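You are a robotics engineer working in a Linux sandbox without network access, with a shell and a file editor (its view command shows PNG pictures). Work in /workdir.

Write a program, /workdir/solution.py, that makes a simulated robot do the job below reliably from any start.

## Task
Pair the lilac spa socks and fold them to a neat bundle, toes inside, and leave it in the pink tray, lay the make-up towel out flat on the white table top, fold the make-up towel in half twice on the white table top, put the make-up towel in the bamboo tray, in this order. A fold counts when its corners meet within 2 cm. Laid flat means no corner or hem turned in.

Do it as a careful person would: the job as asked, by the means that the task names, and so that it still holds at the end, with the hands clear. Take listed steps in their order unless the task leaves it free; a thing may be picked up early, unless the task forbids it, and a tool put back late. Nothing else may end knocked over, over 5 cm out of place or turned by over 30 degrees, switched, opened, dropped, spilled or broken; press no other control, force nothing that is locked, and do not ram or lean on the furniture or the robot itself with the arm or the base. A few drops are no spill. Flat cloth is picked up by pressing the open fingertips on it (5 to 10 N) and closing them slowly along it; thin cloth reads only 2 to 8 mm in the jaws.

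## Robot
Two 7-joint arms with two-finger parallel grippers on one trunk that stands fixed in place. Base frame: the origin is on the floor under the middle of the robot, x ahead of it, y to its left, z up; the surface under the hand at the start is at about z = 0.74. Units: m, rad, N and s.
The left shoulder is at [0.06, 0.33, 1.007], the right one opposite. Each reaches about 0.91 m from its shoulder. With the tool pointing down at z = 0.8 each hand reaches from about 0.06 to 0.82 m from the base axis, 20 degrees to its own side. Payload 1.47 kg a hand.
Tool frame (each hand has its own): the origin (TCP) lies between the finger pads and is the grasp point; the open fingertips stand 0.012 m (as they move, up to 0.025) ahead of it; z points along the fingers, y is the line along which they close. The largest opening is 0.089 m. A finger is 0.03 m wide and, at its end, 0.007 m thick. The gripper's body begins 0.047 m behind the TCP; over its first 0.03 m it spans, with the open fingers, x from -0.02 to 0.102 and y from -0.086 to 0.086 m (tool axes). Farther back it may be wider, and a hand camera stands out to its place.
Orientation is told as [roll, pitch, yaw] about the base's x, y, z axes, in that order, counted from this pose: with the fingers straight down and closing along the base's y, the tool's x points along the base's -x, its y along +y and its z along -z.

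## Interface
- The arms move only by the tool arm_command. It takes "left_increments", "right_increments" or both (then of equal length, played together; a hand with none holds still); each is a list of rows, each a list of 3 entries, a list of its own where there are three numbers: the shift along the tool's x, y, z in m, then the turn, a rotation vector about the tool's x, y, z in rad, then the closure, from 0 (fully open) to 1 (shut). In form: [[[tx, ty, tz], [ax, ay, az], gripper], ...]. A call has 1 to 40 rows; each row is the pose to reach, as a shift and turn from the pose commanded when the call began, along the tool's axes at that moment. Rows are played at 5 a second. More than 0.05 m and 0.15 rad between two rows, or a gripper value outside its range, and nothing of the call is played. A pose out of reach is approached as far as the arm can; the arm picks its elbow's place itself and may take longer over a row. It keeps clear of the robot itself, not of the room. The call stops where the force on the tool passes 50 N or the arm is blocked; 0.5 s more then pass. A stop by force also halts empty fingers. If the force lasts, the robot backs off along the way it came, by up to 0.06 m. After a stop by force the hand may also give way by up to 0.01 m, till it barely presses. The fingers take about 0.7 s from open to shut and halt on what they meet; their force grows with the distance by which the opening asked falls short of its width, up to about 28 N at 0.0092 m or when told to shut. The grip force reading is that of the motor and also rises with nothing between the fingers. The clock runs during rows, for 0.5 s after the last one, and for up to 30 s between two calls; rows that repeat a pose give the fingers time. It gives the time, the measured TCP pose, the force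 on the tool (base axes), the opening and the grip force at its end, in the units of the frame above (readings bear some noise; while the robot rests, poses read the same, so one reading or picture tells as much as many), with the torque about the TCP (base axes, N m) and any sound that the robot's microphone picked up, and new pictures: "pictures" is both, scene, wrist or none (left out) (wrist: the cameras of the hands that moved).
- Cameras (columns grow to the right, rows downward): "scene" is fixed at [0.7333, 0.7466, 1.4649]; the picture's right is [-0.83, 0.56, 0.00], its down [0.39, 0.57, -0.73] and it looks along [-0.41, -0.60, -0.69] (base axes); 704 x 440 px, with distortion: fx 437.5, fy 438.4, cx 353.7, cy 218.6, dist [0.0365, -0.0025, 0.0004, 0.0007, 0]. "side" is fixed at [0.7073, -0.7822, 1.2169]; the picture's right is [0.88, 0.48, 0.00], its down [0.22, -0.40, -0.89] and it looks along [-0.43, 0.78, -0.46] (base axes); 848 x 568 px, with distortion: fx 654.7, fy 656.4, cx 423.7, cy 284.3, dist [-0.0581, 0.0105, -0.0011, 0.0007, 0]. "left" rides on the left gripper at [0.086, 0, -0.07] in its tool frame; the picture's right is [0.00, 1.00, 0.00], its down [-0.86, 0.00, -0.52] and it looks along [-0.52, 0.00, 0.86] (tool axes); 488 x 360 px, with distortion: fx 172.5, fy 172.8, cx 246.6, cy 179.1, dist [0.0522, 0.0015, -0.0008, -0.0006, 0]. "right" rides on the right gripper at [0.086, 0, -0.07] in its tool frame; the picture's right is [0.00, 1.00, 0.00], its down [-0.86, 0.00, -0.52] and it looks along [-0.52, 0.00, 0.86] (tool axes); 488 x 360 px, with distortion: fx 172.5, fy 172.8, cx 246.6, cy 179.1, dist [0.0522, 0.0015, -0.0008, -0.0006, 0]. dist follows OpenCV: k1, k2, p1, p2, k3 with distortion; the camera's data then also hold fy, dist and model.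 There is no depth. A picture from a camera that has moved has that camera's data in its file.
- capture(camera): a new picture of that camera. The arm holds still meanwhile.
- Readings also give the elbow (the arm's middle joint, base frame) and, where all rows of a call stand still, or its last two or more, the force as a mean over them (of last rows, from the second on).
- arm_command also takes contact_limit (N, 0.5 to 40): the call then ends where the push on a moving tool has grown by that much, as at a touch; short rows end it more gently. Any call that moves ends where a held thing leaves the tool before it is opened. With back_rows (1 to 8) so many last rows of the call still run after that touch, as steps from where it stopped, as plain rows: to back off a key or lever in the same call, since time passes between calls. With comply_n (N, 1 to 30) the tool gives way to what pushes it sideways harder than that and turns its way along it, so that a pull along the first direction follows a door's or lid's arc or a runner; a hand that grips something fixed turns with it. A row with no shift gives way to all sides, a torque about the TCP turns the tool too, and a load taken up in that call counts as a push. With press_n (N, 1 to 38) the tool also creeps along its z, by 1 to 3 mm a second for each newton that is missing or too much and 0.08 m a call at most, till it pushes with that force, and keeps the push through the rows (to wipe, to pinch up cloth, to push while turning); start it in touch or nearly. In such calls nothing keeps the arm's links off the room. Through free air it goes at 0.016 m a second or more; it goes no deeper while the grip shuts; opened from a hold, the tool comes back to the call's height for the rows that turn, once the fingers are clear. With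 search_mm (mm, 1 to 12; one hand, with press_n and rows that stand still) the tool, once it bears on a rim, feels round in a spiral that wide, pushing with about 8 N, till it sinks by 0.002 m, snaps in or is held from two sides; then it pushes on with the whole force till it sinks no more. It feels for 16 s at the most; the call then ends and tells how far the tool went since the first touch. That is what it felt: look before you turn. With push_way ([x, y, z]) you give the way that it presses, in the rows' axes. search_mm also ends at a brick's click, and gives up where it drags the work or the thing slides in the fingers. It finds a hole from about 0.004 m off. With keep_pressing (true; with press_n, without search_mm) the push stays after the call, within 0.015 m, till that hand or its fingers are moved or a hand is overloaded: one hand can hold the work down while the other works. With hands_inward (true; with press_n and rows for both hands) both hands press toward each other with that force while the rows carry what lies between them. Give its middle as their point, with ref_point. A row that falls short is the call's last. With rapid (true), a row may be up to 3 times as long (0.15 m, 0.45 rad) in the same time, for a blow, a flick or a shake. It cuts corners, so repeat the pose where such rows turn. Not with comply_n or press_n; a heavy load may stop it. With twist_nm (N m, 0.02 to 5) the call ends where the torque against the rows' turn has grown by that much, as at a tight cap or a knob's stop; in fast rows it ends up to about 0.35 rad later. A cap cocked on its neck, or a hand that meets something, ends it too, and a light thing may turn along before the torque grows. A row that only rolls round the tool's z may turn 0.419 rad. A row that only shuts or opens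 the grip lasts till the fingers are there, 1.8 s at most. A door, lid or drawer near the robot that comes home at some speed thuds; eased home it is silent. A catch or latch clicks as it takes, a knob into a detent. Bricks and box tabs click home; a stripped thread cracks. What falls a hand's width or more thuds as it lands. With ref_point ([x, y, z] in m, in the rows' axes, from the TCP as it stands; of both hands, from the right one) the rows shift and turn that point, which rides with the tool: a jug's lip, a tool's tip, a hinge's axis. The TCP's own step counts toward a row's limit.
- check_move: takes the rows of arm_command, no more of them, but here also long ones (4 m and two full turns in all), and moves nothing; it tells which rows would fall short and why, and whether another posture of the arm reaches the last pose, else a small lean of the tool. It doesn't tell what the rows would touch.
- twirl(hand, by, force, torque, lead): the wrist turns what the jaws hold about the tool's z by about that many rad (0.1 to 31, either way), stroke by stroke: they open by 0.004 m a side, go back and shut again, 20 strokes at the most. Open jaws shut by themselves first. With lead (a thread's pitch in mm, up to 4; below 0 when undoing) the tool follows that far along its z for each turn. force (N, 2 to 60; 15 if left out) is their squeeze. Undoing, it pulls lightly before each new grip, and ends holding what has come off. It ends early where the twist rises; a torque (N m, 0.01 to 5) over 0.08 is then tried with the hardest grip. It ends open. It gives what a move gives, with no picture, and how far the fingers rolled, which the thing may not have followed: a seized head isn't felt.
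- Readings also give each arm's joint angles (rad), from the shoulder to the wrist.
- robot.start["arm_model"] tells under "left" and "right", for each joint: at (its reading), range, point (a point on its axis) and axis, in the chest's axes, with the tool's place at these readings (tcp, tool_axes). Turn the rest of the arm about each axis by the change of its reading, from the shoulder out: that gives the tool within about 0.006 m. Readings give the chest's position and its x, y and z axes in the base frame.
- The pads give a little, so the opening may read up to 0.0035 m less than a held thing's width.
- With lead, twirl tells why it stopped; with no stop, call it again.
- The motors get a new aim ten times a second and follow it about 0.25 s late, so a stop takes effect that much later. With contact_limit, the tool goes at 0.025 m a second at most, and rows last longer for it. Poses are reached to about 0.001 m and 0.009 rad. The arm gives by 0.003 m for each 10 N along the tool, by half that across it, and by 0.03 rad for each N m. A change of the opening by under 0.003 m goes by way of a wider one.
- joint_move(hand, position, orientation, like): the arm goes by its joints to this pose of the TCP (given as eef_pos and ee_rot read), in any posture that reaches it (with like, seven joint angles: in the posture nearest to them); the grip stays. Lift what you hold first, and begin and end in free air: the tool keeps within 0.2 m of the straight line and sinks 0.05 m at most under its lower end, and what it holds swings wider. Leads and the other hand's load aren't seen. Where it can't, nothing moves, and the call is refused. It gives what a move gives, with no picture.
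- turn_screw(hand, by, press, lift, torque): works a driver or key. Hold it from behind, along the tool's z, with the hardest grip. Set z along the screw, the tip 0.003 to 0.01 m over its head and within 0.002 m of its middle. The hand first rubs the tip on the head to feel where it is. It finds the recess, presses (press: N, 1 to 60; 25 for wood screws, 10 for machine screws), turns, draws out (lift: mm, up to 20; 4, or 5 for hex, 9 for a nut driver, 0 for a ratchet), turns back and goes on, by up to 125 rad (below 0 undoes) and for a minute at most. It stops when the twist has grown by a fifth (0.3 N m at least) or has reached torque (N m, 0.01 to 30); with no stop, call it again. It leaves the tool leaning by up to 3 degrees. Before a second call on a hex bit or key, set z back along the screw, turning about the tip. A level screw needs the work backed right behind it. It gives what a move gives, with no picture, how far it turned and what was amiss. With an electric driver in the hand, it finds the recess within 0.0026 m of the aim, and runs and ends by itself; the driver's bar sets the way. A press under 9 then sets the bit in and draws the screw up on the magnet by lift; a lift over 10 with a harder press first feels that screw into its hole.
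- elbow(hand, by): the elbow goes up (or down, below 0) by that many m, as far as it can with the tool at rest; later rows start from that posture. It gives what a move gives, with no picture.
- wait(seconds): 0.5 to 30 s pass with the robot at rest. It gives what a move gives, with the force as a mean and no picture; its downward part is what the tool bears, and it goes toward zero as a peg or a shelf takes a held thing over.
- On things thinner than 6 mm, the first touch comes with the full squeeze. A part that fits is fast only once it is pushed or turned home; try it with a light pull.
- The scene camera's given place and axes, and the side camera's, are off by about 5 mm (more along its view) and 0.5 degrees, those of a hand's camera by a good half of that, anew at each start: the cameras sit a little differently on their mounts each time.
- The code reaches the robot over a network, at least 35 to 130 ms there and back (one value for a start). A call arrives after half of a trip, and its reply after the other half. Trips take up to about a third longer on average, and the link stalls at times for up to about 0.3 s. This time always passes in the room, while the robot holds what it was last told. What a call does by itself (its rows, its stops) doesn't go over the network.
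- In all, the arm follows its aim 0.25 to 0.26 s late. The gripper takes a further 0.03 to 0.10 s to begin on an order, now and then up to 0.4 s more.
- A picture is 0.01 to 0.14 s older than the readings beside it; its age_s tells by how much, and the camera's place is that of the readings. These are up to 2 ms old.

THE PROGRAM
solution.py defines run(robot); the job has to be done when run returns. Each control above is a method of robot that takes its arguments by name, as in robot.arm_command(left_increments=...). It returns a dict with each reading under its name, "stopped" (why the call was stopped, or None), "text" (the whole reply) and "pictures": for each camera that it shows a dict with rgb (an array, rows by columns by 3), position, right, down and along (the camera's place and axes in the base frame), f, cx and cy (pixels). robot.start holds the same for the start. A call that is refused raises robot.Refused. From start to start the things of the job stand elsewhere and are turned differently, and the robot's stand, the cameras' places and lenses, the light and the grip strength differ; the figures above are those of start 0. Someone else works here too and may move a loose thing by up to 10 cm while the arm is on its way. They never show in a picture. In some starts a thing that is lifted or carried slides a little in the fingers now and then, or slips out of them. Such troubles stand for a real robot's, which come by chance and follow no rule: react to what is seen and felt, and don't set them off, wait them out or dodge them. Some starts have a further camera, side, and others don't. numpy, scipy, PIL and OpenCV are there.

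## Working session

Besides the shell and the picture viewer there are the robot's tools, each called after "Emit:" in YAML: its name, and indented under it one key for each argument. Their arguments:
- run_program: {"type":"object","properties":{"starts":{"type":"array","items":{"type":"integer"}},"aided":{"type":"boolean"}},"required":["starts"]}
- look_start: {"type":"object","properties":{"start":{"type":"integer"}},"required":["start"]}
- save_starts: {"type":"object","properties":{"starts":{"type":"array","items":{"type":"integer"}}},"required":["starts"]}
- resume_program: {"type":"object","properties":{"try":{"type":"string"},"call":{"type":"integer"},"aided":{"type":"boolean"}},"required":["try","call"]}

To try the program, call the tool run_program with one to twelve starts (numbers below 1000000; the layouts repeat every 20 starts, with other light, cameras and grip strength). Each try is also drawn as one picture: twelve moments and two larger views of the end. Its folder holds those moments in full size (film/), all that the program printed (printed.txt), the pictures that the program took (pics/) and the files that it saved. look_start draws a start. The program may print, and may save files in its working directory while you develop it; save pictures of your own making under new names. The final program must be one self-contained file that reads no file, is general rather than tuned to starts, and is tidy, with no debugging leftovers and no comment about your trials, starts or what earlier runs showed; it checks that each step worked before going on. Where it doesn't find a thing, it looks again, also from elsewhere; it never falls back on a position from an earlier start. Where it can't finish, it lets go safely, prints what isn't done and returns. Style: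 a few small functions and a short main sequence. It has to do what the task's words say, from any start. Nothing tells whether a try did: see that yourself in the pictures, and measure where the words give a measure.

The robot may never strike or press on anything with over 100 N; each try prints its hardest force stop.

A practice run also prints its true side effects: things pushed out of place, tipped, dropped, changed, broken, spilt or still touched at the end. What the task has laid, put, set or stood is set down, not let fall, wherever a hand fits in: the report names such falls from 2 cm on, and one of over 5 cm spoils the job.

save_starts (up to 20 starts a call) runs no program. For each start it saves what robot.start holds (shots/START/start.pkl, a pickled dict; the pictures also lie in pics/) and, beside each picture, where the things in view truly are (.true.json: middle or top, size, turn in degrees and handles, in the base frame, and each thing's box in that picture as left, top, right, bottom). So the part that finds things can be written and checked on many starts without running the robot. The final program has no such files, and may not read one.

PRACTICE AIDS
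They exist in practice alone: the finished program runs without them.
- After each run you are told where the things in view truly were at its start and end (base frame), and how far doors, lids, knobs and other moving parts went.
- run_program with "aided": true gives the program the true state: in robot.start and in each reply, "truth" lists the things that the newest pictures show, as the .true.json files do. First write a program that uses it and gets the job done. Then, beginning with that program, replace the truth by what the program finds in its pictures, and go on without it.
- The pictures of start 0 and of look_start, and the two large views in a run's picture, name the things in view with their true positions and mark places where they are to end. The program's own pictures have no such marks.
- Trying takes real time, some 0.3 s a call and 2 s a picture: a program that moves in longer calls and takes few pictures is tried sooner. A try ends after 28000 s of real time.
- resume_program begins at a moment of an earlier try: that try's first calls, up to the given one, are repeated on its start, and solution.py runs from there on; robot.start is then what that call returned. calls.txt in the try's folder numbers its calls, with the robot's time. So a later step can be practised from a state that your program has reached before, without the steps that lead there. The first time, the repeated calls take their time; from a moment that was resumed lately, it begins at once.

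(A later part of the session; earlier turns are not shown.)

```bash
cd /workdir; cat src/a_head.py src/b_geo.py src/c_see.py
```

```text
"""Pairs, folds and stows the spa socks, then spreads, folds and stows the make-up towel."""
import contextlib
import itertools
import math
import re

import cv2
import numpy as np
from scipy import ndimage, optimize, spatial
from scipy.spatial.transform import Rotation

HANDS = ("left", "right")
OTHER = {"left": "right", "right": "left"}
SIGN = {"left": 1, "right": -1}
SHOULDER = {"left": np.array([0.06, 0.33]), "right": np.array([0.06, -0.33])}
SHOULDER_Z = 1.007
DOWN = np.diag([-1.0, 1.0, -1.0])
X, Y = np.eye(2)
TABLE, NEAR_EDGE = 0.74, 0.21
OPEN = 0.089
FINGERTIP = 0.025

TOWEL = np.array([0.45, 0.29])
TRAYS = {"pink": (0.215, 0.195), "bamboo": (0.305, 0.225)}
TRAY_RIM, TRAY_FLOOR = 0.035, 0.006
ROUNDS = 12


class Mishap(Exception):
    """A step didn't go as planned, so the cloth has to be let go of and looked at afresh."""


# ---------------------------------------------------------------- geometry

def unit(v):
    return np.asarray(v, float) / max(np.linalg.norm(v), 1e-9)


def way(angle):
    return np.array([math.cos(angle), math.sin(angle)])


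def heading(v):
    return math.atan2(v[1], v[0])


def across(v):
    """The vector turned a quarter turn to its left."""
    return np.array([-v[1], v[0]])


def turned(points, angle):
    return np.asarray(points) @ np.array([way(angle), across(way(angle))])


def wrap(angle):
    return (angle + math.pi) % math.tau - math.pi


def gap(a, b):
    return float(np.linalg.norm(np.asarray(a) - b))


def at(point, height):
    """The place that high above a table point."""
    return np.array([point[0], point[1], TABLE + height])


def hand_axes(yaw, lean=(0.0, 0.0)):
    """Tool axes with the fingers down at that yaw, then leant so that they point towards lean (rad)."""
    tip = Rotation.from_rotvec([lean[1], -lean[0], 0.0])
    return (tip * Rotation.from_euler("z", yaw)).as_matrix() @ DOWN


def box(length, width):
    """Corners of a rectangle round the origin, with its length along x."""
    return np.array([(1, 1), (-1, 1), (-1, -1), (1, -1)]) * (length / 2, width / 2)


def rim_points(polygon, step=0.002):
    """Evenly spaced points round a polygon."""
    closed = np.vstack([polygon, polygon[:1]])
    run = np.r_[0, np.cumsum(np.linalg.norm(np.diff(closed, axis=0), axis=1))]
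    return np.column_stack([np.interp(np.arange(0, run[-1], step), run, column) for column in closed.T])


# ---------------------------------------------------------------- seeing

CELL = 0.002
ORIGIN = np.array([0.10, -0.80])
GRID = ORIGIN + CELL * np.dstack(np.mgrid[:470, :850])
# Hue (degrees), its tolerance and the least strength, in log(R/G) and log(B/G) against the white table.
COLOURS = {"sock": (66, 24, 0.14), "towel": (173, 15, 0.2), "pink": (6, 22, 0.12), "bamboo": (-62, 25, 0.32),
           "wood": (-62, 25, 0.17), "any": (0, 181, 0.16)}


def project(pic, points):
    """Pixel columns and rows of base-frame points; far outside the picture for what is behind it."""
    v = points - pic["position"]
    depth = np.maximum(v @ pic["along"], 1e-3)
    x, y = v @ pic["right"] / depth, v @ pic["down"] / depth
    k1, k2, p1, p2, k3 = pic.get("dist", np.zeros(5))
    r2 = np.minimum(x * x + y * y, 4.0)
    gain = 1 + r2 * (k1 + r2 * (k2 + r2 * k3))
    u = pic["f"] * (x * gain + 2 * p1 * x * y + p2 * (r2 + 2 * x * x)) + pic["cx"]
    w = pic.get("fy", pic["f"]) * (y * gain + p1 * (r2 + 2 * y * y) + 2 * p2 * x * y) + pic["cy"]
    return np.float32(np.where(r2 < 4.0, u, -99)), np.float32(w)


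def gripper_pixels(rgb):
    """What the hand's own body and black fingers hide in its camera's picture."""
    rgb = cv2.GaussianBlur(rgb, (0, 0), 1.2).astype(int)
    rows = rgb.shape[0]
    black = (rgb.max(2) < 70) & (np.ptp(rgb, axis=2) < 8 + 0.15 * rgb.max(2))
    black[:int(0.52 * rows)] = False
    black[int(0.885 * rows):] = True
    labels, _ = ndimage.label(ndimage.binary_opening(black, iterations=2))
    return ndimage.binary_dilation(labels == labels[-4, rgb.shape[1] // 2], iterations=4)


class View:
    """A hand camera's picture, read off at a two-dimensional array of places."""

    def __init__(self, pic, places):
        rgb = cv2.GaussianBlur(pic["rgb"].astype("f4"), (0, 0), 0.6)
        clear = ~gripper_pixels(pic["rgb"])
        chroma = np.log((rgb[..., [0, 2]] + 4) / (rgb[..., [1]] + 4))
        white = clear & (rgb.min(2) > 60) & (rgb.max(2) < 250) & (np.abs(chroma - [0.06, -0.06]).max(2) < 0.14)
        chroma -= np.median(chroma[white], 0) if white.sum() > 200 else [0.06, -0.06]
        layers = np.dstack([chroma, rgb.mean(2), clear]).astype("f4")
        red, blue, self.light, clear = cv2.split(cv2.remap(layers, *project(pic, places), cv2.INTER_LINEAR))
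        self.seen = clear > 0.99
        self.hue, self.strength = np.degrees(np.arctan2(blue, red)), np.hypot(red, blue)

    def shows(self, colour):
        hue, tolerance, strength = COLOURS[colour]
        return self.seen & (np.abs((self.hue - hue + 180) % 360 - 180) < tolerance) & (self.strength > strength)


class Table:
    """Pictures laid onto level planes over the table, as maps of square cells."""

    def __init__(self, pics, heights=(0.004,)):
        self.views = [View(pic, np.dstack([GRID, np.full(GRID.shape[:2], TABLE + height)]))
                      for pic in pics for height in heights]
        self.seen = np.any([view.seen for view in self.views], 0)

    def mask(self, colour):
        """Where all views that show the place agree on that colour."""
        agreed = np.all([view.shows(colour) | ~view.seen for view in self.views], 0)
        return ndimage.binary_opening(agreed & self.seen, np.ones((2, 2)))

    def cloth(self, colour, tray=False):
        """The parts of the table, short of the wall, or of a tray that cloth of this colour covers."""
        parts = blobs(self.mask(colour) & ((GRID[..., 0] < 0.9) | tray), 0.002)
        return ndimage.binary_fill_holes(np.any(parts, 0)) if parts else np.zeros_like(self.seen)

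    def taken(self, but):
        """Where the table isn't bare, apart from the cloth that is about to be moved."""
        dark = np.any([view.seen & (view.light < 0.45 * np.median(view.light[view.seen])) for view in self.views], 0)
        things = (self.mask("any") & (clearance(but) > 0.006)) | (dark & (clearance(but) > 0.03))
        return ndimage.binary_opening(things, iterations=3) | ~self.seen

    def line_contrast(self, points, normals):
        """How strongly a thin shadow, as under the edge of an upper layer, follows these points."""
        contrasts = []
        for view in self.views:
            shade = np.log(view.light + 1)
            ridges = np.maximum(cv2.GaussianBlur(shade, (0, 0), 2.5) - shade, 0)
            seen = sample(clearance(~view.seen), points) > 0.02
            across_line = [sample(ridges, points + offset * normals) for offset in np.arange(-0.012, 0.013, 0.002)]
            contrasts += [np.median(np.max(across_line, 0)[seen])] if seen.sum() > 10 else []
        return np.mean(contrasts) if contrasts else 0.0


def cells(points):
    """Map rows and columns of table points."""
    return (np.asarray(points)[..., :2] - ORIGIN) / CELL


def sample(image, points):
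    """Values of a map at table points."""
    return ndimage.map_coordinates(image.astype("f4"), cells(np.atleast_2d(points)).T, order=1, mode="nearest")


def paint(*polygons):
    """A map that is true inside the polygons."""
    image = np.zeros(GRID.shape[:2], np.uint8)
    for polygon in polygons:
        cv2.fillPoly(image, [np.round(cells(polygon)[:, ::-1] * 16).astype(np.int32)], 1, shift=4)
    return image > 0


def area(mask):
    return mask.sum() * CELL ** 2


def clearance(mask):
    """A map of the distance to the nearest true cell."""
    return cv2.distanceTransform((~mask).astype(np.uint8), cv2.DIST_L2, 5) * CELL


def blobs(mask, least):
    """Connected parts of a map with at least that area, the largest first."""
    count, labels, stats, _ = cv2.connectedComponentsWithStats(mask.astype(np.uint8))
    order = 1 + np.argsort(-stats[1:count, cv2.CC_STAT_AREA])
    return [labels == i for i in order if stats[i, cv2.CC_STAT_AREA] * CELL ** 2 >= least]


def outline(mask):
    """Evenly spaced table points round the largest part of a map."""
    contours, _ = cv2.findContours(mask.astype(np.uint8), cv2.RETR_EXTERNAL, cv2.CHAIN_APPROX_NONE)
    points = ORIGIN + CELL * max(contours, key=cv2.contourArea)[:, 0, ::-1]
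    return rim_points(ndimage.gaussian_filter1d(points, 1.0, axis=0, mode="wrap"), CELL)


def covering(values, polygon, coarse):
    """For every coarse-th cell, the mean of a map under the polygon when its origin is laid there."""
    small = cv2.blur(values.astype("f4"), (coarse, coarse))[::coarse, ::coarse]
    corners = polygon[:, ::-1] / (coarse * CELL)
    half = int(np.abs(corners).max()) + 2
    stamp = np.zeros((2 * half + 1, 2 * half + 1), "f4")
    cv2.fillPoly(stamp, [np.round((corners + half) * 16).astype(np.int32)], 1, shift=4)
    return cv2.filter2D(small, -1, stamp / stamp.sum(), borderType=cv2.BORDER_REPLICATE)


def free_spot(taken, polygon, wanted):
    """How well the polygon can keep clear of things near the wanted place (lower is better), and where."""
    points = GRID[::3, ::3]
    cost = covering(cv2.GaussianBlur(taken.astype("f4"), (0, 0), 8), polygon, 3)
    cost += (((points - wanted) * [1.5, 0.5]) ** 2).sum(2)
    return cost.min(), points[np.unravel_index(cost.argmin(), cost.shape)]


class Corner:
    """A corner of an outline: its point, the way into the cloth, its angle and how much of its point is missing."""

    def __init__(self, rim, index):
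        sides = [rim.take(index + way_round * np.arange(6, 22), 0, mode="wrap") for way_round in (1, -1)]
        starts = [side.mean(0) for side in sides]
        ways = [unit(side[8:].mean(0) - side[:8].mean(0)) for side in sides]
        steps = np.linalg.lstsq(np.column_stack([ways[0], -ways[1]]), starts[1] - starts[0], rcond=None)[0]
        self.point, self.inward = rim[index], unit(ways[0] + ways[1])
        self.angle = math.degrees(math.acos(np.clip(ways[0] @ ways[1], -1, 1)))
        self.missing = np.linalg.norm(rim - starts[0] - steps[0] * ways[0], axis=1).min()
        self.flaw = abs(self.angle - 90) / 15 + self.missing / 0.008


def corners(mask):
    """The corners that stand out of the largest part of a map."""
    rim = outline(mask)
    before, after = np.roll(rim, 15, 0) - rim, np.roll(rim, -15, 0) - rim
    cosine = (before * after).sum(1) / np.linalg.norm(before, axis=1) / np.linalg.norm(after, axis=1)
    peaks = np.nonzero((cosine == ndimage.maximum_filter1d(cosine, 25, mode="wrap")) & (cosine > -0.7))[0]
    found = [Corner(rim, index) for index in peaks]
    return [corner for corner in found if sample(mask, corner.point + 0.012 * corner.inward)[0] > 0.5]


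class Patch:
    """The smallest rectangle round the largest part of a map; its long axis points to the given side."""

    def __init__(self, mask, side=Y):
        self.rim = outline(mask)
        centre, size, degrees = cv2.minAreaRect(self.rim.astype("f4"))
        self.centre, self.length, self.width = np.array(centre), max(size), min(size)
        self.axis = way(math.radians(degrees + 90 * (size[1] > size[0])))
        self.axis *= 1 if self.axis @ side >= 0 else -1
        self.filled = area(mask) / (self.length * self.width)

    def farthest(self, outward):
        """The point of the outline that lies farthest that way."""
        return self.rim[np.argmax(self.rim @ outward)]

    def measures(self, length, width, less, more):
        """Whether the cloth fills a rectangle of that size, give or take so much."""
        excess = np.array([self.length - length, self.width - width])
        return self.filled > 0.86 and np.all(excess > -less) and np.all(excess < more)


def edge_of(mask, middle, outward, width=0.03):
    """Where the cloth ends on a strip that runs outward from a point within it."""
    offsets = GRID[mask] - middle
    along = (offsets @ outward)[np.abs(offsets @ across(outward)) < width / 2]
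    if not len(along):
        raise Mishap("the cloth isn't where it was expected")
    return middle + (along.max() + CELL / 2) * outward


def limb_end(mask, outward):
    """The middle of the end of a strip that points about that way, and the way in which it truly points."""
    points = GRID[mask]
    back = (points @ outward).max() - points @ outward
    near, far = (points[np.abs(back - distance) < 0.012].mean(0) for distance in (0.04, 0.1))
    return edge_of(mask, near, unit(near - far)), unit(near - far)


def find_tray(pic, colour, last=None):
    """Middle and long axis of the tray of that colour in a picture, or None. Those of the last sighting stand unless
    the picture shows them to be wrong."""
    table = Table([pic], (TRAY_RIM - 0.003, 0.012))
    mask = table.mask(colour)
    hidden = np.any([view.shows("sock") | view.shows("towel") | ~view.seen for view in table.views], 0)
    hidden = ndimage.binary_dilation(hidden, iterations=3) | (GRID[..., 0] < NEAR_EDGE) | (table.mask("wood") & ~mask)
    evidence = np.where(hidden, 0.0, 2.0 * mask - 1)
    length, width = TRAYS[colour]
    if last:
        bare = (evidence < 0) & paint(last[0] + turned(box(length - 0.02, width - 0.02), heading(last[1])))
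        dbg("BARE", round(area(bare), 4))
        if area(bare) < 0.003:
            return last

    def best_at(angle, coarse):
        inside, around = (covering(evidence, turned(box(length + rim, width + rim), angle), coarse)
                          * (length + rim) * (width + rim) for rim in (0, 0.04))
        score = (2 * inside - around) / (length * width)
        index = np.unravel_index(score.argmax(), score.shape)
        return score[index], angle, GRID[::coarse, ::coarse][index]

    def best_of(angles, coarse):
        return max((best_at(angle, coarse) for angle in angles), key=lambda fit: fit[0])

    rough = best_of(np.radians(np.arange(0, 180, 6)), 4)[1]
    score, angle, centre = best_of(rough + np.radians(np.arange(-4.5, 5, 1.5)), 2)
    dbg("TRAY", colour, round(float(score), 2), centre.round(3), round(math.degrees(angle)))
    found = score > 0.3 and gap(centre, last[0]) < 0.13 if last else score > 0.6
    return (centre, way(angle)) if found else last
```

```bash
cd /workdir; cat src/e_arms.py
```

```text
# ---------------------------------------------------------------- moving

class Pose:
    """Where a hand is to be: the place of its shut fingertips, its yaw (counted on without wrapping), its lean and
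    its opening. None keeps what it has."""

    def __init__(self, place=None, yaw=None, lean=None, opening=None):
        self.parts = place, yaw, lean, opening

    def after(self, before):
        """This pose as one vector, filled in from the one before."""
        kept = before[:3], before[3], before[4:6], before[6]
        return np.hstack([old if new is None else new for old, new in zip(kept, self.parts)])


def in_reach(hand, state):
    """The state with a lean that keeps the wrist bent near the shoulder and the arm long enough far from it."""
    state = state.copy()
    out, lean = unit(state[:2] - SHOULDER[hand]), state[4:6]
    most = (0.1 + 2.5 * (state[2] - TABLE) + 1.5 * max(gap(state[:2], SHOULDER[hand]) - 0.45, 0)
            + 0.6 * abs(lean @ across(out)))
    lean -= max(lean @ out - most, 0) * out
    while lean @ out < 1.1:
        along = hand_axes(0.0, lean)[:, 2]
        wrist = state[:3] - 0.275 * along - 0.076 * unit([*out, 0] - (out @ along[:2]) * along)
        if gap(wrist, [*SHOULDER[hand], SHOULDER_Z]) < 0.637:
            break
        lean += 0.02 * out
    return state


def overreach(hand, point):
    """By how much a table point is too far away for upright fingers."""
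    return max(gap(point, SHOULDER[hand]) - 0.69, 0.0)


def middle_yaw(hand, point):
    """The yaw at which the wrist is in the middle of its range over a point."""
    return heading(point[:2] - SHOULDER[hand]) + SIGN[hand] * math.pi


class Arms:
    """The robot's controls in base-frame terms."""

    def __init__(self, robot):
        self.robot, self.reply, self.doubted = robot, robot.start, False
        self.opening = {hand: self.width(hand) * (self.width(hand) > 0.02) for hand in HANDS}
        self.yaw = {hand: middle_yaw(hand, self.place(hand)) + SIGN[hand] * self.joints(hand)[6] for hand in HANDS}

    def axes(self, hand):
        return Rotation.from_euler("xyz", self.reply[hand + "_ee_rot"]).as_matrix() @ DOWN

    def place(self, hand):
        return self.reply[hand + "_eef_pos"] + FINGERTIP * self.axes(hand)[:, 2]

    def joints(self, hand):
        return self.reply[hand + "_joint angles"]

    def width(self, hand):
        return self.reply[hand + "_width"]

    def holds(self, hand):
        return self.opening[hand] < 0.002 and self.width(hand) > 0.001

    def state(self, hand):
        axes = self.axes(hand)
        lean = unit(axes[:2, 2]) * math.acos(np.clip(-axes[2, 2], -1, 1))
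        level = hand_axes(0.0, -lean) @ DOWN @ axes
        self.yaw[hand] += wrap(heading(-level[:2, 0]) - self.yaw[hand])
        return np.hstack([self.place(hand), self.yaw[hand], lean, self.opening[hand]])

    def row(self, hand, state):
        now, then = self.axes(hand), hand_axes(state[3], state[4:6])
        shift = state[:3] - FINGERTIP * then[:, 2] - self.reply[hand + "_eef_pos"]
        return [(now.T @ shift).tolist(), Rotation.from_matrix(now.T @ then).as_rotvec().tolist(),
                float(np.clip(1 - state[6] / OPEN, 0, 1))]

    def tracks(self, paths, speed):
        """Row by row states along the hands' paths, which are passed in step."""
        tracks = {hand: [self.state(hand)] for hand in paths}
        for poses in zip(*paths.values()):
            ends = {hand: (tracks[hand][-1], in_reach(hand, pose.after(tracks[hand][-1])))
                    for hand, pose in zip(paths, poses)}
            count = max(max(gap(a[:3], b[:3]) / (speed / 5), (abs(b[3] - a[3]) + gap(a[4:6], b[4:6])) / 0.135, 1)
                        for a, b in ends.values())
            for hand, (a, b) in ends.items():
                tracks[hand] += list(np.linspace(a, b, math.ceil(count) + 1)[1:])
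        return {hand: np.array(track[1:]) for hand, track in tracks.items()}

    def move(self, paths, speed=0.21, **options):
        """Follows a list of poses for each hand named, to their end or to the touch that was asked for."""
        tracks = self.tracks(paths, speed)
        while all(len(track) for track in tracks.values()):
            count = min(40, *(1 + np.sum(np.cumsum(np.abs(np.diff(track[:, 3:6], axis=0)).sum(1)) < 2.7)
                              for track in tracks.values()))
            holding = [hand for hand, track in tracks.items() if self.holds(hand) and track[:count, 6].max() < 0.002]
            self.reply = self.robot.arm_command(**options, **{
                hand + "_increments": [self.row(hand, state) for state in track[:count]]
                for hand, track in tracks.items()})
            stop = self.reply["stopped"] or ("out of reach" if "out of reach" in self.reply["text"] else "")
            stop = stop if all(self.holds(hand) for hand in holding) else "the cloth slipped from the fingers"
            if "as was asked" in stop:
                return
            if stop and "left the tool" not in stop:
                self.opening = {hand: self.width(hand) * (self.width(hand) > 0.02) for hand in HANDS}
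                raise Mishap(stop)
            count = int(re.search(r"row (\d+)", stop)[1]) if stop else count
            for hand, track in tracks.items():
                self.yaw[hand], self.opening[hand] = track[count - 1, [3, 6]]
            tracks = self.tracks({hand: [Pose(*np.split(state, [3, 4, 6])) for state in track[count:]]
                                  for hand, track in tracks.items()}, 0.24)

    def unwind(self, hand):
        """Brings an empty arm whose elbow or wrist has swung round back to its usual posture."""
        joints = self.joints(hand)
        if abs(joints[2]) > 0.45 or abs(joints[4]) > 2.4 or joints[5] < 0:
            place = at((0.43, 0.25 * SIGN[hand]), 0.44)
            self.reply = self.robot.joint_move(hand=hand, position=place.tolist(), orientation=[0, 0, math.pi],
                                               like=[0.2, -0.3, 0, 1.8, 0, 1.6, 0.2])
            self.yaw[hand] = SIGN[hand] * math.pi

    def picture(self, camera):
        return self.robot.capture(camera=camera)["pictures"][camera]
```

```bash
cd /workdir; cat src/f_cloth.py
```

```text
# ---------------------------------------------------------------- handling cloth

def survey(arms, y=-0.03):
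    """Looks at the table from above with both hands."""
    paths = {hand: [Pose(at((0.43, y + 0.17 * SIGN[hand]), 0.415), SIGN[hand] * math.pi, 0.3 * X, OPEN)]
             for hand in HANDS}
    arms.move(paths)
    for hand in HANDS:
        arms.unwind(hand)
    arms.move(paths)
    return Table([arms.picture(hand) for hand in HANDS])


def find_cloth(arms, colour):
    """The table and the cloth of that colour on it, looked for from up to three places."""
    for y in (-0.03, 0.22, -0.28):
        table = survey(arms, y)
        mask = table.cloth(colour)
        if mask.any():
            return table, mask
    raise Mishap(f"no {colour} is to be seen")


def parked(hand):
    return Pose(at((0.38, 0.39 * SIGN[hand]), 0.4), SIGN[hand] * math.pi, (0, 0), OPEN)


class Nip:
    """A pinch at the edge of cloth that is at most so thick: one fingertip holds it down at some depth, and the other
    sweeps the edge up to it. The wrist keeps room for the turn that is to follow on the way to the goal, and the
    camera keeps off the crowded side."""

    def __init__(self, hand, edge, inward, depth=0.034, thick=0.001, turn=0.0, goal=None, crowded=(0, 0)):
        self.hand, self.inward, self.depth, self.thick = hand, inward, depth, thick
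        self.point, self.opening, self.rise = edge + depth * inward, depth + 0.012, 0.35 * thick
        middles = middle_yaw(hand, edge), middle_yaw(hand, edge if goal is None else goal) - turn
        yaws = [yaw for yaw in heading(inward) + math.pi * np.arange(-3.5, 4) if way(yaw) @ crowded >= 0]
        self.yaw = min(yaws, key=lambda yaw: max(abs(yaw - middle) for middle in middles))
        needed = in_reach(hand, np.r_[at(self.point, 0), 0, 0, 0, 0])[4:6]
        share = unit(needed) @ across(inward)
        self.tilt = across(inward) * np.linalg.norm(needed) * share / max(share ** 2, 0.25)

    def pose(self, inner, opening):
        """The pose with the inner fingertip at that place and the outer one lower by the cloth's thickness."""
        lean = min(self.rise / (opening + 0.007), 2.2 * self.rise / self.opening, 0.55)
        along = hand_axes(0.0, lean * self.inward + self.tilt)[:, 2]
        closing = np.r_[math.cos(lean) * self.inward, math.sin(lean)]
        place = inner - opening / 2 * closing + 0.013 * (opening / OPEN) ** 2.5 * along
        return Pose(place, self.yaw, lean * self.inward + self.tilt, opening)

    def above(self, height):
        return self.pose(at(self.point, self.thick + height + 0.015 * np.linalg.norm(self.tilt)), self.opening)

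    def closing(self, pressed):
        """The poses that shut the fingers, from the place at which they press on the cloth and feel its thickness."""
        inner = at(self.point, 0) + pressed - self.pose(at(self.point, 0), self.opening).parts[0]
        felt = inner[2] - TABLE - 0.015 * np.linalg.norm(self.tilt)
        dbg("THICK", round(felt, 4), self.thick, self.tilt.round(2))
        self.rise = np.clip(felt - 0.0005, self.rise, self.thick)
        return [self.pose(inner, opening) for opening in [*np.linspace(self.opening, 0, 8), 0]]


class Pleat(Nip):
    """A pinch within flat cloth: both fingertips slide alike, so that the ridge rises right over the point."""

    def __init__(self, hand, point, square, opening, crowded):
        super().__init__(hand, point - (opening / 2 - 0.012) * square, square, opening - 0.012, 0.0, crowded=crowded)

    def pose(self, inner, opening):
        return super().pose(inner - np.r_[(self.opening - opening) / 2 * self.inward, 0], opening)


def press(arms, hands, force=6):
    """Sinks the open fingertips until they bear on what lies under them."""
    for _ in range(6):
        arms.move({hand: [Pose()] * 4 for hand in hands}, press_n=force)
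        if all(arms.reply[hand + "_force"][2] > 0.6 * force for hand in hands):
            return
    raise Mishap("the fingers found nothing to press on")


def lift_check(arms, hands):
    arms.move({hand: [Pose(arms.place(hand) + [0, 0, 0.012]), Pose()] for hand in hands})
    if not all(arms.holds(hand) for hand in hands):
        raise Mishap("the fingers caught no cloth")


def check_unmoved(arms, nips, colour, mask):
    """Compares what the hovering hands see round their pinches with the map that these were planned on. A fresh map
    that shows the same as the one that was doubted last is trusted."""
    if (arms.doubted ^ mask).sum() < 0.06 * mask.sum():
        return
    for nip in nips:
        close = Table([arms.picture(nip.hand)], (0.003 + nip.thick / 2,))
        distance = np.linalg.norm(GRID - nip.point, axis=2)
        differs = (close.mask(colour) ^ mask) & close.seen & (distance < (0.13 if nip.thick else 0.26))
        dbg("UNMOVED", nip.hand, round(float((clearance(~differs) - 0.02 * distance - 0.3 * nip.thick).max()), 4))
        if (clearance(~differs) > 0.008 + 0.02 * distance + 0.3 * nip.thick).sum() > 10:
            arms.doubted = mask
            raise Mishap(f"the {colour} has been moved")


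def reach_for(arms, nips, colour, mask):
    """Brings the open fingertips down to their pinches; a hand that is idle gets out of the way."""
    arms.move({**{hand: [parked(hand)] for hand in HANDS if not arms.holds(hand)},
               **{nip.hand: [nip.above(0.11)] for nip in nips}})
    check_unmoved(arms, nips, colour, mask)
    arms.move({nip.hand: [nip.above(0.007), Pose()] for nip in nips}, 0.15)


def pinch(arms, nips, force):
    press(arms, [nip.hand for nip in nips], force)
    arms.move({nip.hand: nip.closing(arms.place(nip.hand)) for nip in nips}, press_n=force)


def take(arms, nips, colour, mask):
    """Pinches up the cloth with one hand or both."""
    reach_for(arms, nips, colour, mask)
    pinch(arms, nips, 6)
    lift_check(arms, [nip.hand for nip in nips])
    shots(arms, [nip.hand for nip in nips])


def let_go(arms, away):
    """Opens the hands named and draws each off along its vector, which strokes the edge flat, and then upward."""
    arms.move({hand: [Pose(opening=max(arms.opening[hand], arms.width(hand) + 0.026)), Pose(),
                      Pose(arms.place(hand) + [*shift, 0.01]), Pose(arms.place(hand) + [*shift, 0.12])]
               for hand, shift in away.items()}, 0.13)


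def put_down(arms):
    """After a mishap: draws the empty or lower hand back, then sets down on the table whatever is still held."""
    for hand in sorted(HANDS, key=lambda hand: (arms.holds(hand), arms.place(hand)[2])):
        place = arms.place(hand)
        try:
            if arms.holds(hand) and not arms.holds(OTHER[hand]) and place[2] > TABLE + 0.05:
                spot = np.clip(place[:2], (0.42, -0.15), (0.6, 0.08))
                arms.move({hand: [Pose([*spot, place[2]])]})
                arms.move({hand: [Pose(at(spot, 0.07), middle_yaw(hand, spot), (0, 0))]})
                arms.move({hand: [Pose(at(spot, 0.015))]}, contact_limit=3)
            let_go(arms, {hand: (0.02 if arms.place(hand)[2] < TABLE + 0.1 else 0.12) * SIGN[hand] * Y})
            arms.unwind(hand)
            arms.move({hand: [parked(hand)]})
        except (Mishap, arms.robot.Refused):
            continue


def fold(arms, nips, creases, goals, colour, mask, under):
    """Turns pinched edges over their crease points and lays them at their goals, on cloth that thick."""
    take(arms, nips, colour, mask)
    paths, ways = {}, {}
    for nip, crease, goal in zip(nips, creases, goals):
        reach, onward = gap(nip.point, crease), unit(goal - crease)
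        end, yaw = goal - nip.depth * onward, nip.yaw + wrap(heading(onward) - heading(nip.inward))
        ways[nip.hand] = (nip.depth + 0.005) * onward
        paths[nip.hand] = [Pose(at(nip.point + 0.24 * reach * nip.inward, 0.54 * reach)),
                           Pose(at(crease, 0.95 * reach + under / 2), (nip.yaw + yaw) / 2, (0, 0)),
                           Pose(at(end - 0.4 * reach * onward, under + 0.6 * reach), yaw, -0.3 * onward),
                           Pose(at(end - 0.06 * reach * onward, under + 0.2 * reach), yaw, -0.45 * onward),
                           Pose(at(end, under + 0.008))]
    arms.move({hand: path[:3] for hand, path in paths.items()}, 0.12)
    shots(arms, paths)
    arms.move({hand: path[3:] for hand, path in paths.items()}, 0.1)
    shots(arms, paths)
    let_go(arms, ways)


def drape(arms, ends, trailing, hang, under=0.0, run_up=0.08, lean=0.3):
    """Lays cloth that hangs so far from the hands, by drawing it to their end points while it trails behind."""
    arms.move({hand: [Pose(at(end + (hang + run_up) * trailing, hang + 0.084 - 0.3 * run_up), None, lean * trailing),
                      Pose(), Pose()] for hand, end in ends.items()}, 0.17)
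    shots(arms, [])
    arms.move({hand: [Pose(at(end + (hang - 0.03) * trailing, hang - 0.03), None, lean * trailing),
                      Pose(at(end + 0.03 * trailing, under + 0.025), None, 0.67 * lean * trailing),
                      Pose(at(end, under + 0.01))] for hand, end in ends.items()}, 0.14)
    shots(arms, [])


def stretch(arms, y, most):
    """Draws the hands apart until the cloth between them is taut; gives their places for a little slack."""
    arms.move({hand: [Pose([*arms.place(hand)[:1], y + SIGN[hand] * most / 2, arms.place(hand)[2]])]
               for hand in HANDS}, 0.03, contact_limit=1.8)
    half = gap(arms.place("left"), arms.place("right")) / 2 - 0.006
    dbg("SPAN", 2 * half + 0.012)
    return {hand: SIGN[hand] * half * Y for hand in HANDS}


def pinch_heap(arms, hand, spot, closing):
    """Pinches up cloth of unknown height from above."""
    arms.move({hand: [Pose(at(spot, 0.2), Nip(hand, spot, closing).yaw, (0, 0), 0.06), Pose(at(spot, 0.06))],
               OTHER[hand]: [parked(OTHER[hand]), Pose()]})
    arms.move({hand: [Pose(at(spot, 0.008))]}, contact_limit=5)
    press(arms, [hand])
    arms.move({hand: [Pose(opening=opening) for opening in (0.045, 0.03, 0.015, 0)]}, press_n=6)
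    lift_check(arms, [hand])


# ---------------------------------------------------------------- the trays

class Tray:
    """A tray, whose middle and long axis are looked for with the left hand from up to three places."""

    def __init__(self, arms, colour):
        self.colour = colour
        arms.unwind("left")
        for spot in ((0.48, 0.36), (0.52, 0.5), (0.45, 0.2)):
            arms.move({"left": [Pose(at(spot, 0.4), math.pi / 2, (0.15, 0), OPEN)], "right": [parked("right")]})
            found = find_tray(arms.picture("left"), colour)
            if found:
                self.centre, self.axis = found
                return
        raise Mishap(f"the {colour} tray isn't to be seen")

    def update(self, pic):
        self.centre, self.axis = find_tray(pic, self.colour, (self.centre, self.axis))

    def footprint(self):
        return paint(self.centre + turned(box(*TRAYS[self.colour]), heading(self.axis)))

    def cloth(self, arms, colour):
        """Looks into the tray; gives the cloth of that colour in and around it."""
        out = unit(self.centre - SHOULDER["left"])
        arms.move({"left": [Pose(at(self.centre - 0.08 * out, 0.3), middle_yaw("left", self.centre), 0.45 * out, OPEN)]})
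        pic = arms.picture("left")
        self.update(pic)
        return Table([pic], (TRAY_FLOOR + 0.01,)).cloth(colour, self.footprint())


def half_turn(old, new):
    """The least turn that brings one axis into line with another."""
    return wrap(2 * (heading(new) - heading(old))) / 2


def lay_in_tray(arms, tray, colour, mask, inward, thick, depth, lean=0.3):
    """Grips all layers of folded cloth from one side and sets it down in the tray."""
    pack = Patch(mask)
    edge = edge_of(mask, pack.centre, -inward, 0.06)
    turn = min(half_turn(pack.axis, tray.axis) + math.pi * np.array([-1, 0, 1]),
               key=lambda turn: 0.006 * abs(turn) + overreach("left", tray.centre + turned(edge - pack.centre, turn)))
    nip = Nip("left", edge, inward, depth, thick, turn, tray.centre)
    hang = gap(nip.point, edge_of(mask, pack.centre, inward, 0.06))
    take(arms, [nip], colour, mask)
    height = 0.06 + 1.3 * hang
    arms.move({"left": [Pose(at(nip.point + 0.3 * hang * inward, height), None, lean * inward),
                        Pose(at(tray.centre, height), nip.yaw + turn, lean * turned(inward, turn))]}, 0.13)
    tray.update(arms.picture("left"))
    shots(arms, [])
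    turn += half_turn(turned(pack.axis, turn), tray.axis)
    end, inward = tray.centre + turned(nip.point - pack.centre, turn), turned(inward, turn)
    touch = end + (hang - 0.008 - 0.04 * lean) * inward
    arms.move({"left": [Pose(at(touch, height), nip.yaw + turn, lean * inward),
                        Pose(at(touch, hang + 0.026 - 0.02 * lean)),
                        Pose(at(end, TRAY_FLOOR + 0.01 + thick / 2), None, min(0.83 * lean, 0.4) * inward)]}, 0.08)
    shots(arms, ["left"])
    arms.move({"left": [Pose(at(end - 0.015 * inward, TRAY_FLOOR + 0.012 + thick / 2), opening=0.04)]})
    let_go(arms, {"left": 0 * inward})


def empty_tray(arms, tray, colour):
    """Brings cloth that lies in the tray or over its rim back to the table."""
    for _ in range(4):
        mask, inside = tray.cloth(arms, colour), tray.footprint()
        if not (mask & inside).any():
            return
        depth = np.minimum(clearance(~mask), clearance(inside) + clearance(~inside) - 0.04)
        spot = GRID[np.unravel_index(depth.argmax(), depth.shape)]
        dbg("EMPTY", spot)
        with contextlib.suppress(Mishap):
            pinch_heap(arms, "left", spot, across(unit(spot - SHOULDER["left"])))
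            arms.move({"left": [Pose(at(spot, 0.38), None, (0, 0))]}, 0.15)
        put_down(arms)


def stow(arms, colour, tray_colour, mask, grip, intact):
    """Puts folded cloth in a tray and tells whether it lies inside, still intact. If not, it is taken out again."""
    tray = Tray(arms, tray_colour)
    try:
        lay_in_tray(arms, tray, colour, mask, *grip)
        mask = tray.cloth(arms, colour)
        dbg("TRAY", tray_colour, "end", tray.centre.round(3), round(area(mask & ~tray.footprint()), 4), mask.any() and [round(float(v), 3) for v in (Patch(mask).length, Patch(mask).width, Patch(mask).filled, area(mask))])
        if mask.any() and area(mask & ~tray.footprint()) < 0.0005 and intact(Patch(mask)):
            return True
    except Mishap as mishap:
        dbg("MISHAP", mishap)
        put_down(arms)
    empty_tray(arms, tray, colour)
    return False


# ---------------------------------------------------------------- finding the ends of crumpled cloth in the air

HANG = np.array([0.46, -0.03])
HANG_HEIGHT = 0.71


def hanging(hand):
    return Pose(at(HANG, HANG_HEIGHT), middle_yaw(hand, HANG), 1.3 * unit(HANG - SHOULDER[hand]))


def passing(hand, length):
    """A pose halfway up, near enough to the other hand's for cloth of that length."""
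    return Pose(at(HANG + min(0.13, 0.4 * length) * SIGN[hand] * Y, 0.41), SIGN[hand] * 3.2,
                0.9 * unit(HANG - SHOULDER[hand]))


def watching(hand, x=0.0, height=0.41):
    """A pose beside the hanging cloth, with the camera below the fingers and looking level."""
    return Pose(at(HANG + (x, 0.2 * SIGN[hand]), height), SIGN[hand] * 1.5 * math.pi, -1.1 * SIGN[hand] * Y, OPEN)


def lowest_tip(pics, colour, depth):
    """The lowest place of the hanging cloth: the bottom of the space that has its colour in all pictures."""
    space = at(HANG, 0) + np.moveaxis(np.mgrid[-0.17:0.15:0.004, -depth:depth:0.004, 0.06:0.68:0.004], 0, -1)
    hull = np.all([View(pic, space.reshape(-1, *space.shape[2:])).shows(colour) for pic in pics], 0)
    labels, count = ndimage.label(hull.reshape(space.shape[:3]))
    points = space[labels == 1 + np.bincount(labels.ravel())[1:].argmax()] if count else space[:0, 0, 0]
    if len(points) < 60:
        raise Mishap(f"no {colour} hangs from the hand")
    bottom = points[:, 2].min()
    return np.r_[points[points[:, 2] < bottom + 0.02, :2].mean(0), bottom]


def catch_tip(arms, hand, colour):
    """Grips the lowest tip of what hangs from the other hand; gives the length that hangs."""
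    forward = np.array([0, -SIGN[hand], 0])
    for _ in range(3):
        arms.move({hand: [watching(hand)]})
        height = lowest_tip([arms.picture(hand)], colour, 0.004)[2] - TABLE
        pics = []
        for x in (-0.13, 0.09):
            arms.move({hand: [watching(hand, x, height + 0.05), Pose(), Pose()]})
            pics.append(arms.picture(hand))
        tip = lowest_tip(pics, colour, 0.15)
        dbg("TIP", tip.round(3), round(TABLE + HANG_HEIGHT - tip[2], 3))
        aim = tip + [0, 0, 0.009] + 0.028 * forward
        arms.move({hand: [Pose(aim - 0.1 * forward, None, 1.25 * forward[:2])]})
        arms.move({hand: [Pose(aim), Pose(), Pose(opening=0)]}, 0.12)
        if arms.holds(hand):
            return TABLE + HANG_HEIGHT - tip[2]
        arms.move({hand: [Pose(opening=OPEN), Pose(aim - 0.12 * forward)]})
    raise Mishap(f"the hanging {colour} wasn't caught")


def pick_up_heap(arms, mask, taken, in_middle):
    """Hangs crumpled cloth from one hand, gripped near its rim or in its middle; gives that hand."""
    clear = clearance(taken)
    tips = [tip for tip in corners(mask) if sample(clear, tip.point)[0] > 0.05 and tip.point[0] > 0.29]
    if in_middle or not tips:
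        depth = clearance(~mask) * (GRID[..., 0] > 0.27)
        spot, inward = GRID[np.unravel_index(depth.argmax(), depth.shape)], across(Patch(mask).axis)
    else:
        tip = min(tips, key=lambda tip: tip.angle)
        spot, inward = tip.point + 0.03 * tip.inward, tip.inward
    hand = "left" if spot[1] > 0 else "right"
    pinch_heap(arms, hand, spot, inward)
    arms.move({hand: [Pose(at(spot + 0.2 * (HANG - spot), 0.3)), hanging(hand)],
               OTHER[hand]: [Pose(), watching(OTHER[hand])]})
    return hand


def hold_by_ends(arms, upper, colour, full_length, y):
    """Passes hanging cloth from hand to hand by its lowest tip until the hands hold its two farthest ends."""
    length = catch_tip(arms, OTHER[upper], colour)
    for _ in range(3):
        arms.move({hand: [passing(hand, length)] for hand in HANDS})
        arms.move({upper: [Pose(opening=OPEN), Pose(at(HANG + 0.23 * SIGN[upper] * Y, 0.41))]})
        arms.move({OTHER[upper]: [hanging(OTHER[upper])], upper: [watching(upper)]})
        length, upper = catch_tip(arms, upper, colour), OTHER[upper]
        if length > full_length - 0.035:
            break
    lower = OTHER[upper]
    arms.move({upper: [passing(upper, length)], lower: [Pose(at(HANG + 0.14 * SIGN[lower] * Y, 0.33))]})
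    arms.move({hand: [Pose(at((0.5, y + SIGN[hand] * (length / 2 - 0.035)), 0.38), SIGN[hand] * 1.5 * math.pi,
                           -0.3 * SIGN[hand] * Y)] for hand in HANDS})
    return stretch(arms, y, length + 0.06)
```

```bash
cd /workdir; cat src/h_towel.py src/i_main.py
```

```text
# ---------------------------------------------------------------- the towel

TOWEL_ROUNDS = 30


def lies_flat(mask):
    """Whether the towel shows its full size and four whole corners."""
    found = corners(mask)
    if len(found) != 4 or area(mask) < 0.955 * TOWEL.prod():
        return False
    sides = np.sort([gap(a.point, b.point) for a, b in zip(found, found[1:] + found[:1])])
    dbg("FLAT?", sides.round(3))
    return all(sides > TOWEL[[1, 1, 0, 0]] - 0.025) and all(abs(c.angle - 90) < 14 and c.missing < 0.008 for c in found)


def upper_hem(table, mask):
    """The two ends of the long hem that lies uppermost on a towel folded along its diagonal, and the way into it."""
    rim, inside, hems = outline(mask)[::2], clearance(~mask), []
    ends = rim[list(np.unravel_index(spatial.distance.cdist(rim, rim).argmax(), (len(rim),) * 2))]
    for corner in corners(mask):
        near, far = sorted(ends, key=lambda end: gap(end, corner.point))
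        if gap(near, corner.point) > 0.17 and gap(far, corner.point) > 0.33:
            line, inward = np.linspace(corner.point, far, 200), across(unit(far - corner.point))
            hidden = line[sample(inside, line) > 0.015]
            contrast = table.line_contrast(hidden, inward) if len(hidden) > 30 else 0.03
            hems.append((contrast, corner.point, far, inward * np.sign(inward @ corner.inward)))
    dbg("HEMS", [(round(float(h[0]), 3), h[1].round(2).tolist(), round(gap(h[1], h[2]), 3)) for h in hems])
    if not hems:
        raise Mishap("no long hem of the towel shows")
    return max(hems, key=lambda hem: hem[0])[1:]


def spread_by(arms, mask, room, one, two, inward):
    """Lifts the towel by the two ends of a long hem, draws it taut and lays it down on its other face."""
    left, right = sorted((one, two), key=lambda end: -end[1])
    along, turn = unit(left - right), wrap(math.pi / 2 - heading(left - right))
    nips = [Nip(hand, end - 0.014 * SIGN[hand] * along, inward, 0.03, 0.003, turn)
            for hand, end in zip(HANDS, (left, right))]
    take(arms, nips, "towel", mask)
    half, trailing = gap(left, right) / 2 - 0.05, -X * np.sign(turned(inward, turn)[0])
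    arms.move({nip.hand: [Pose(at(nip.point - 0.008 * SIGN[nip.hand] * along + 0.03 * inward, 0.12)),
                          Pose(at((0.5, room[1] + SIGN[nip.hand] * half), 0.38), nip.yaw + turn, (0, 0))]
               for nip in nips}, 0.18)
    offsets, hang = stretch(arms, room[1], 2 * half + 0.12), TOWEL[1] - 0.022
    drape(arms, {hand: room + offset - (hang - TOWEL[1] / 2) * trailing for hand, offset in offsets.items()},
          trailing, hang, run_up=0.14, lean=0.55)
    let_go(arms, {hand: -0.035 * trailing for hand in HANDS})


def open_out(arms, mask, taken, room, in_middle):
    """Finds a diagonal of the crumpled towel in the air, lays it down and spreads it by the hem that then shows."""
    offsets = hold_by_ends(arms, pick_up_heap(arms, mask, taken, in_middle), "towel", math.hypot(*TOWEL), room[1])
    drape(arms, {hand: room + offset - 0.1 * X for hand, offset in offsets.items()}, X, 0.25)
    let_go(arms, {hand: 0.025 * SIGN[hand] * Y for hand in HANDS})
    table, mask = find_cloth(arms, "towel")
    dbg("LOOK M")
    spread_by(arms, mask, room, *upper_hem(table, mask))


def flatten(arms, table, mask, tries):
    """One step towards a towel that lies flat."""
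    taken = table.taken(but=mask)
    room = free_spot(taken, box(0.33, 0.58), (0.5, -0.05))[1]
    dbg("ROOM", room)
    pairs = [(a.flaw + b.flaw + abs(gap(a.point, b.point) - TOWEL[0] + 0.006) / 0.01, a, b)
             for a, b in itertools.combinations(corners(mask), 2) if abs(unit(a.point - b.point)[1]) > 0.3]
    flaw, a, b = min(pairs, key=lambda entry: entry[0], default=(99, None, None))
    dbg("PAIR", flaw)
    if flaw < 7 and area(mask) > 0.65 * TOWEL.prod():
        inward = across(unit(a.point - b.point))
        spread_by(arms, mask, room, a.point, b.point, inward * np.sign(inward @ (a.inward + b.inward)))
    else:
        open_out(arms, mask, taken, room, in_middle=tries % 3 == 2)


def sight(arms, patch):
    """The towel's outline as seen from two opposite sides, so that the camera's errors cancel in a mean."""
    middle, sights = middle_yaw("left", patch.centre), []
    offset = (heading(across(patch.axis)) - middle) % math.pi
    for turn in np.clip([offset - math.pi, offset], -2.8, 2.8):
        arms.move({"left": [Pose(at(patch.centre, 0.31), middle + turn, (0, 0), OPEN)], "right": [parked("right")]})
        mask = Table([arms.picture("left")]).cloth("towel")
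        if not mask.any():
            raise Mishap("the towel isn't where it was expected")
        sights.append(Patch(mask, patch.axis))
    arms.unwind("left")
    dbg("SIGHT", [[round(float(v), 4) for v in (s.length, s.width, s.filled)] for s in sights])
    return sights


def take_two_layers(arms, pleats, mask):
    """Pinches up the halved towel. Fingers that get only the upper layer smooth it out again and press harder."""
    reach_for(arms, pleats, "towel", mask)
    for force in arms.variant[0] + np.array([0, 6, 14]):
        pinch(arms, pleats, int(force))
        dbg("PLY", force, [(p.hand, arms.width(p.hand), arms.reply[p.hand + "_gripper_force"]) for p in pleats])
        pleats = [pleat for pleat in pleats
                  if arms.width(pleat.hand) < 0.0068 or arms.reply[pleat.hand + "_gripper_force"] < 10.5]
        if not pleats:
            return lift_check(arms, HANDS)
        shots(arms, [pleat.hand for pleat in pleats])
        arms.move({pleat.hand: [Pose(opening=share * pleat.opening) for share in (0.3, 0.5, 0.7, 0.85, 1, 1)]
                   for pleat in pleats}, press_n=6)
        shots(arms, [pleat.hand for pleat in pleats])
    raise Mishap("the fingers caught only one layer")


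def fold_hanging(arms, mask, sights, onward, halved):
    """Lifts the towel by the middles of its long edges, so that its halves hang together, and lays it down with
    the crease pointing onward."""
    middles = [np.mean([patch.farthest(side + way_along) for patch in sights for way_along in (onward, -onward)], 0)
               for side in (across(onward), -across(onward))]
    ends = dict(zip(HANDS, sorted(middles, key=lambda end: -end.sum())))
    ways = {hand: unit(ends[hand] - ends[OTHER[hand]]) for hand in HANDS}
    points = {hand: edge_of(mask, ends[hand] - 0.04 * out, out) - 0.013 * out + (0.002 * halved - 0.001) * onward
              for hand, out in ways.items()}
    opening = arms.variant[1] if halved else 0.05
    pleats = [Pleat(hand, points[hand], onward, opening, -out * halved) for hand, out in ways.items()]
    if halved:
        take_two_layers(arms, pleats, mask)
    else:
        take(arms, pleats, "towel", mask)
    hang = sights[0].length / 2 - 0.4 * opening
    points = {hand: point - 0.002 * ways[hand] for hand, point in points.items()}
    arms.move({hand: [Pose(at(point, hang + 0.06), None, (0, 0))] for hand, point in points.items()}, 0.13)
    drape(arms, {hand: point + 0.095 * onward for hand, point in points.items()}, -onward, hang, 0.004 * halved, 0.1, 0.5)
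    let_go(arms, {hand: 0.7 * opening * onward for hand in HANDS})


def towel_job(arms):
    """Spreads, folds and stows the towel; each round does the step that its present shape calls for."""
    folds = 0
    for tries in range(TOWEL_ROUNDS):
        try:
            table, mask = find_cloth(arms, "towel")
            patch = Patch(mask)
            dbg("LOOK", arms.robot.n, folds, round(area(mask), 4), round(patch.length, 3), round(patch.width, 3), round(patch.filled, 2), [(round(c.angle), round(1000 * c.missing)) for c in corners(mask)])
            if lies_flat(mask):
                folds = 1
                fold_hanging(arms, mask, sight(arms, patch), patch.axis, halved=False)
            elif folds and patch.measures(TOWEL[1], TOWEL[0] / 2, 0.02, 0.02):
                folds = 2
                fold_hanging(arms, mask, sight(arms, patch), Patch(mask, X).axis, halved=True)
            elif folds == 2 and patch.measures(TOWEL[0] / 2, TOWEL[1] / 2, 0.02, 0.027):
                if try_stows(arms, mask):
                    return True
            else:
                folds = 0
                flatten(arms, table, mask, tries)
        except Mishap as mishap:
            dbg("MISHAP", mishap)
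            put_down(arms)
    return False
# ---------------------------------------------------------------- the job

def run(robot):
    arms = Arms(robot)
    if not sock_job(arms):
        print("Not done: the socks aren't folded in the pink tray, and the towel wasn't begun.")
    elif not towel_job(arms):
        print("Not done: the socks are in the pink tray, but the towel isn't folded in the bamboo tray.")
    else:
        print("Done: the socks are in the pink tray and the towel is in the bamboo tray.")
```

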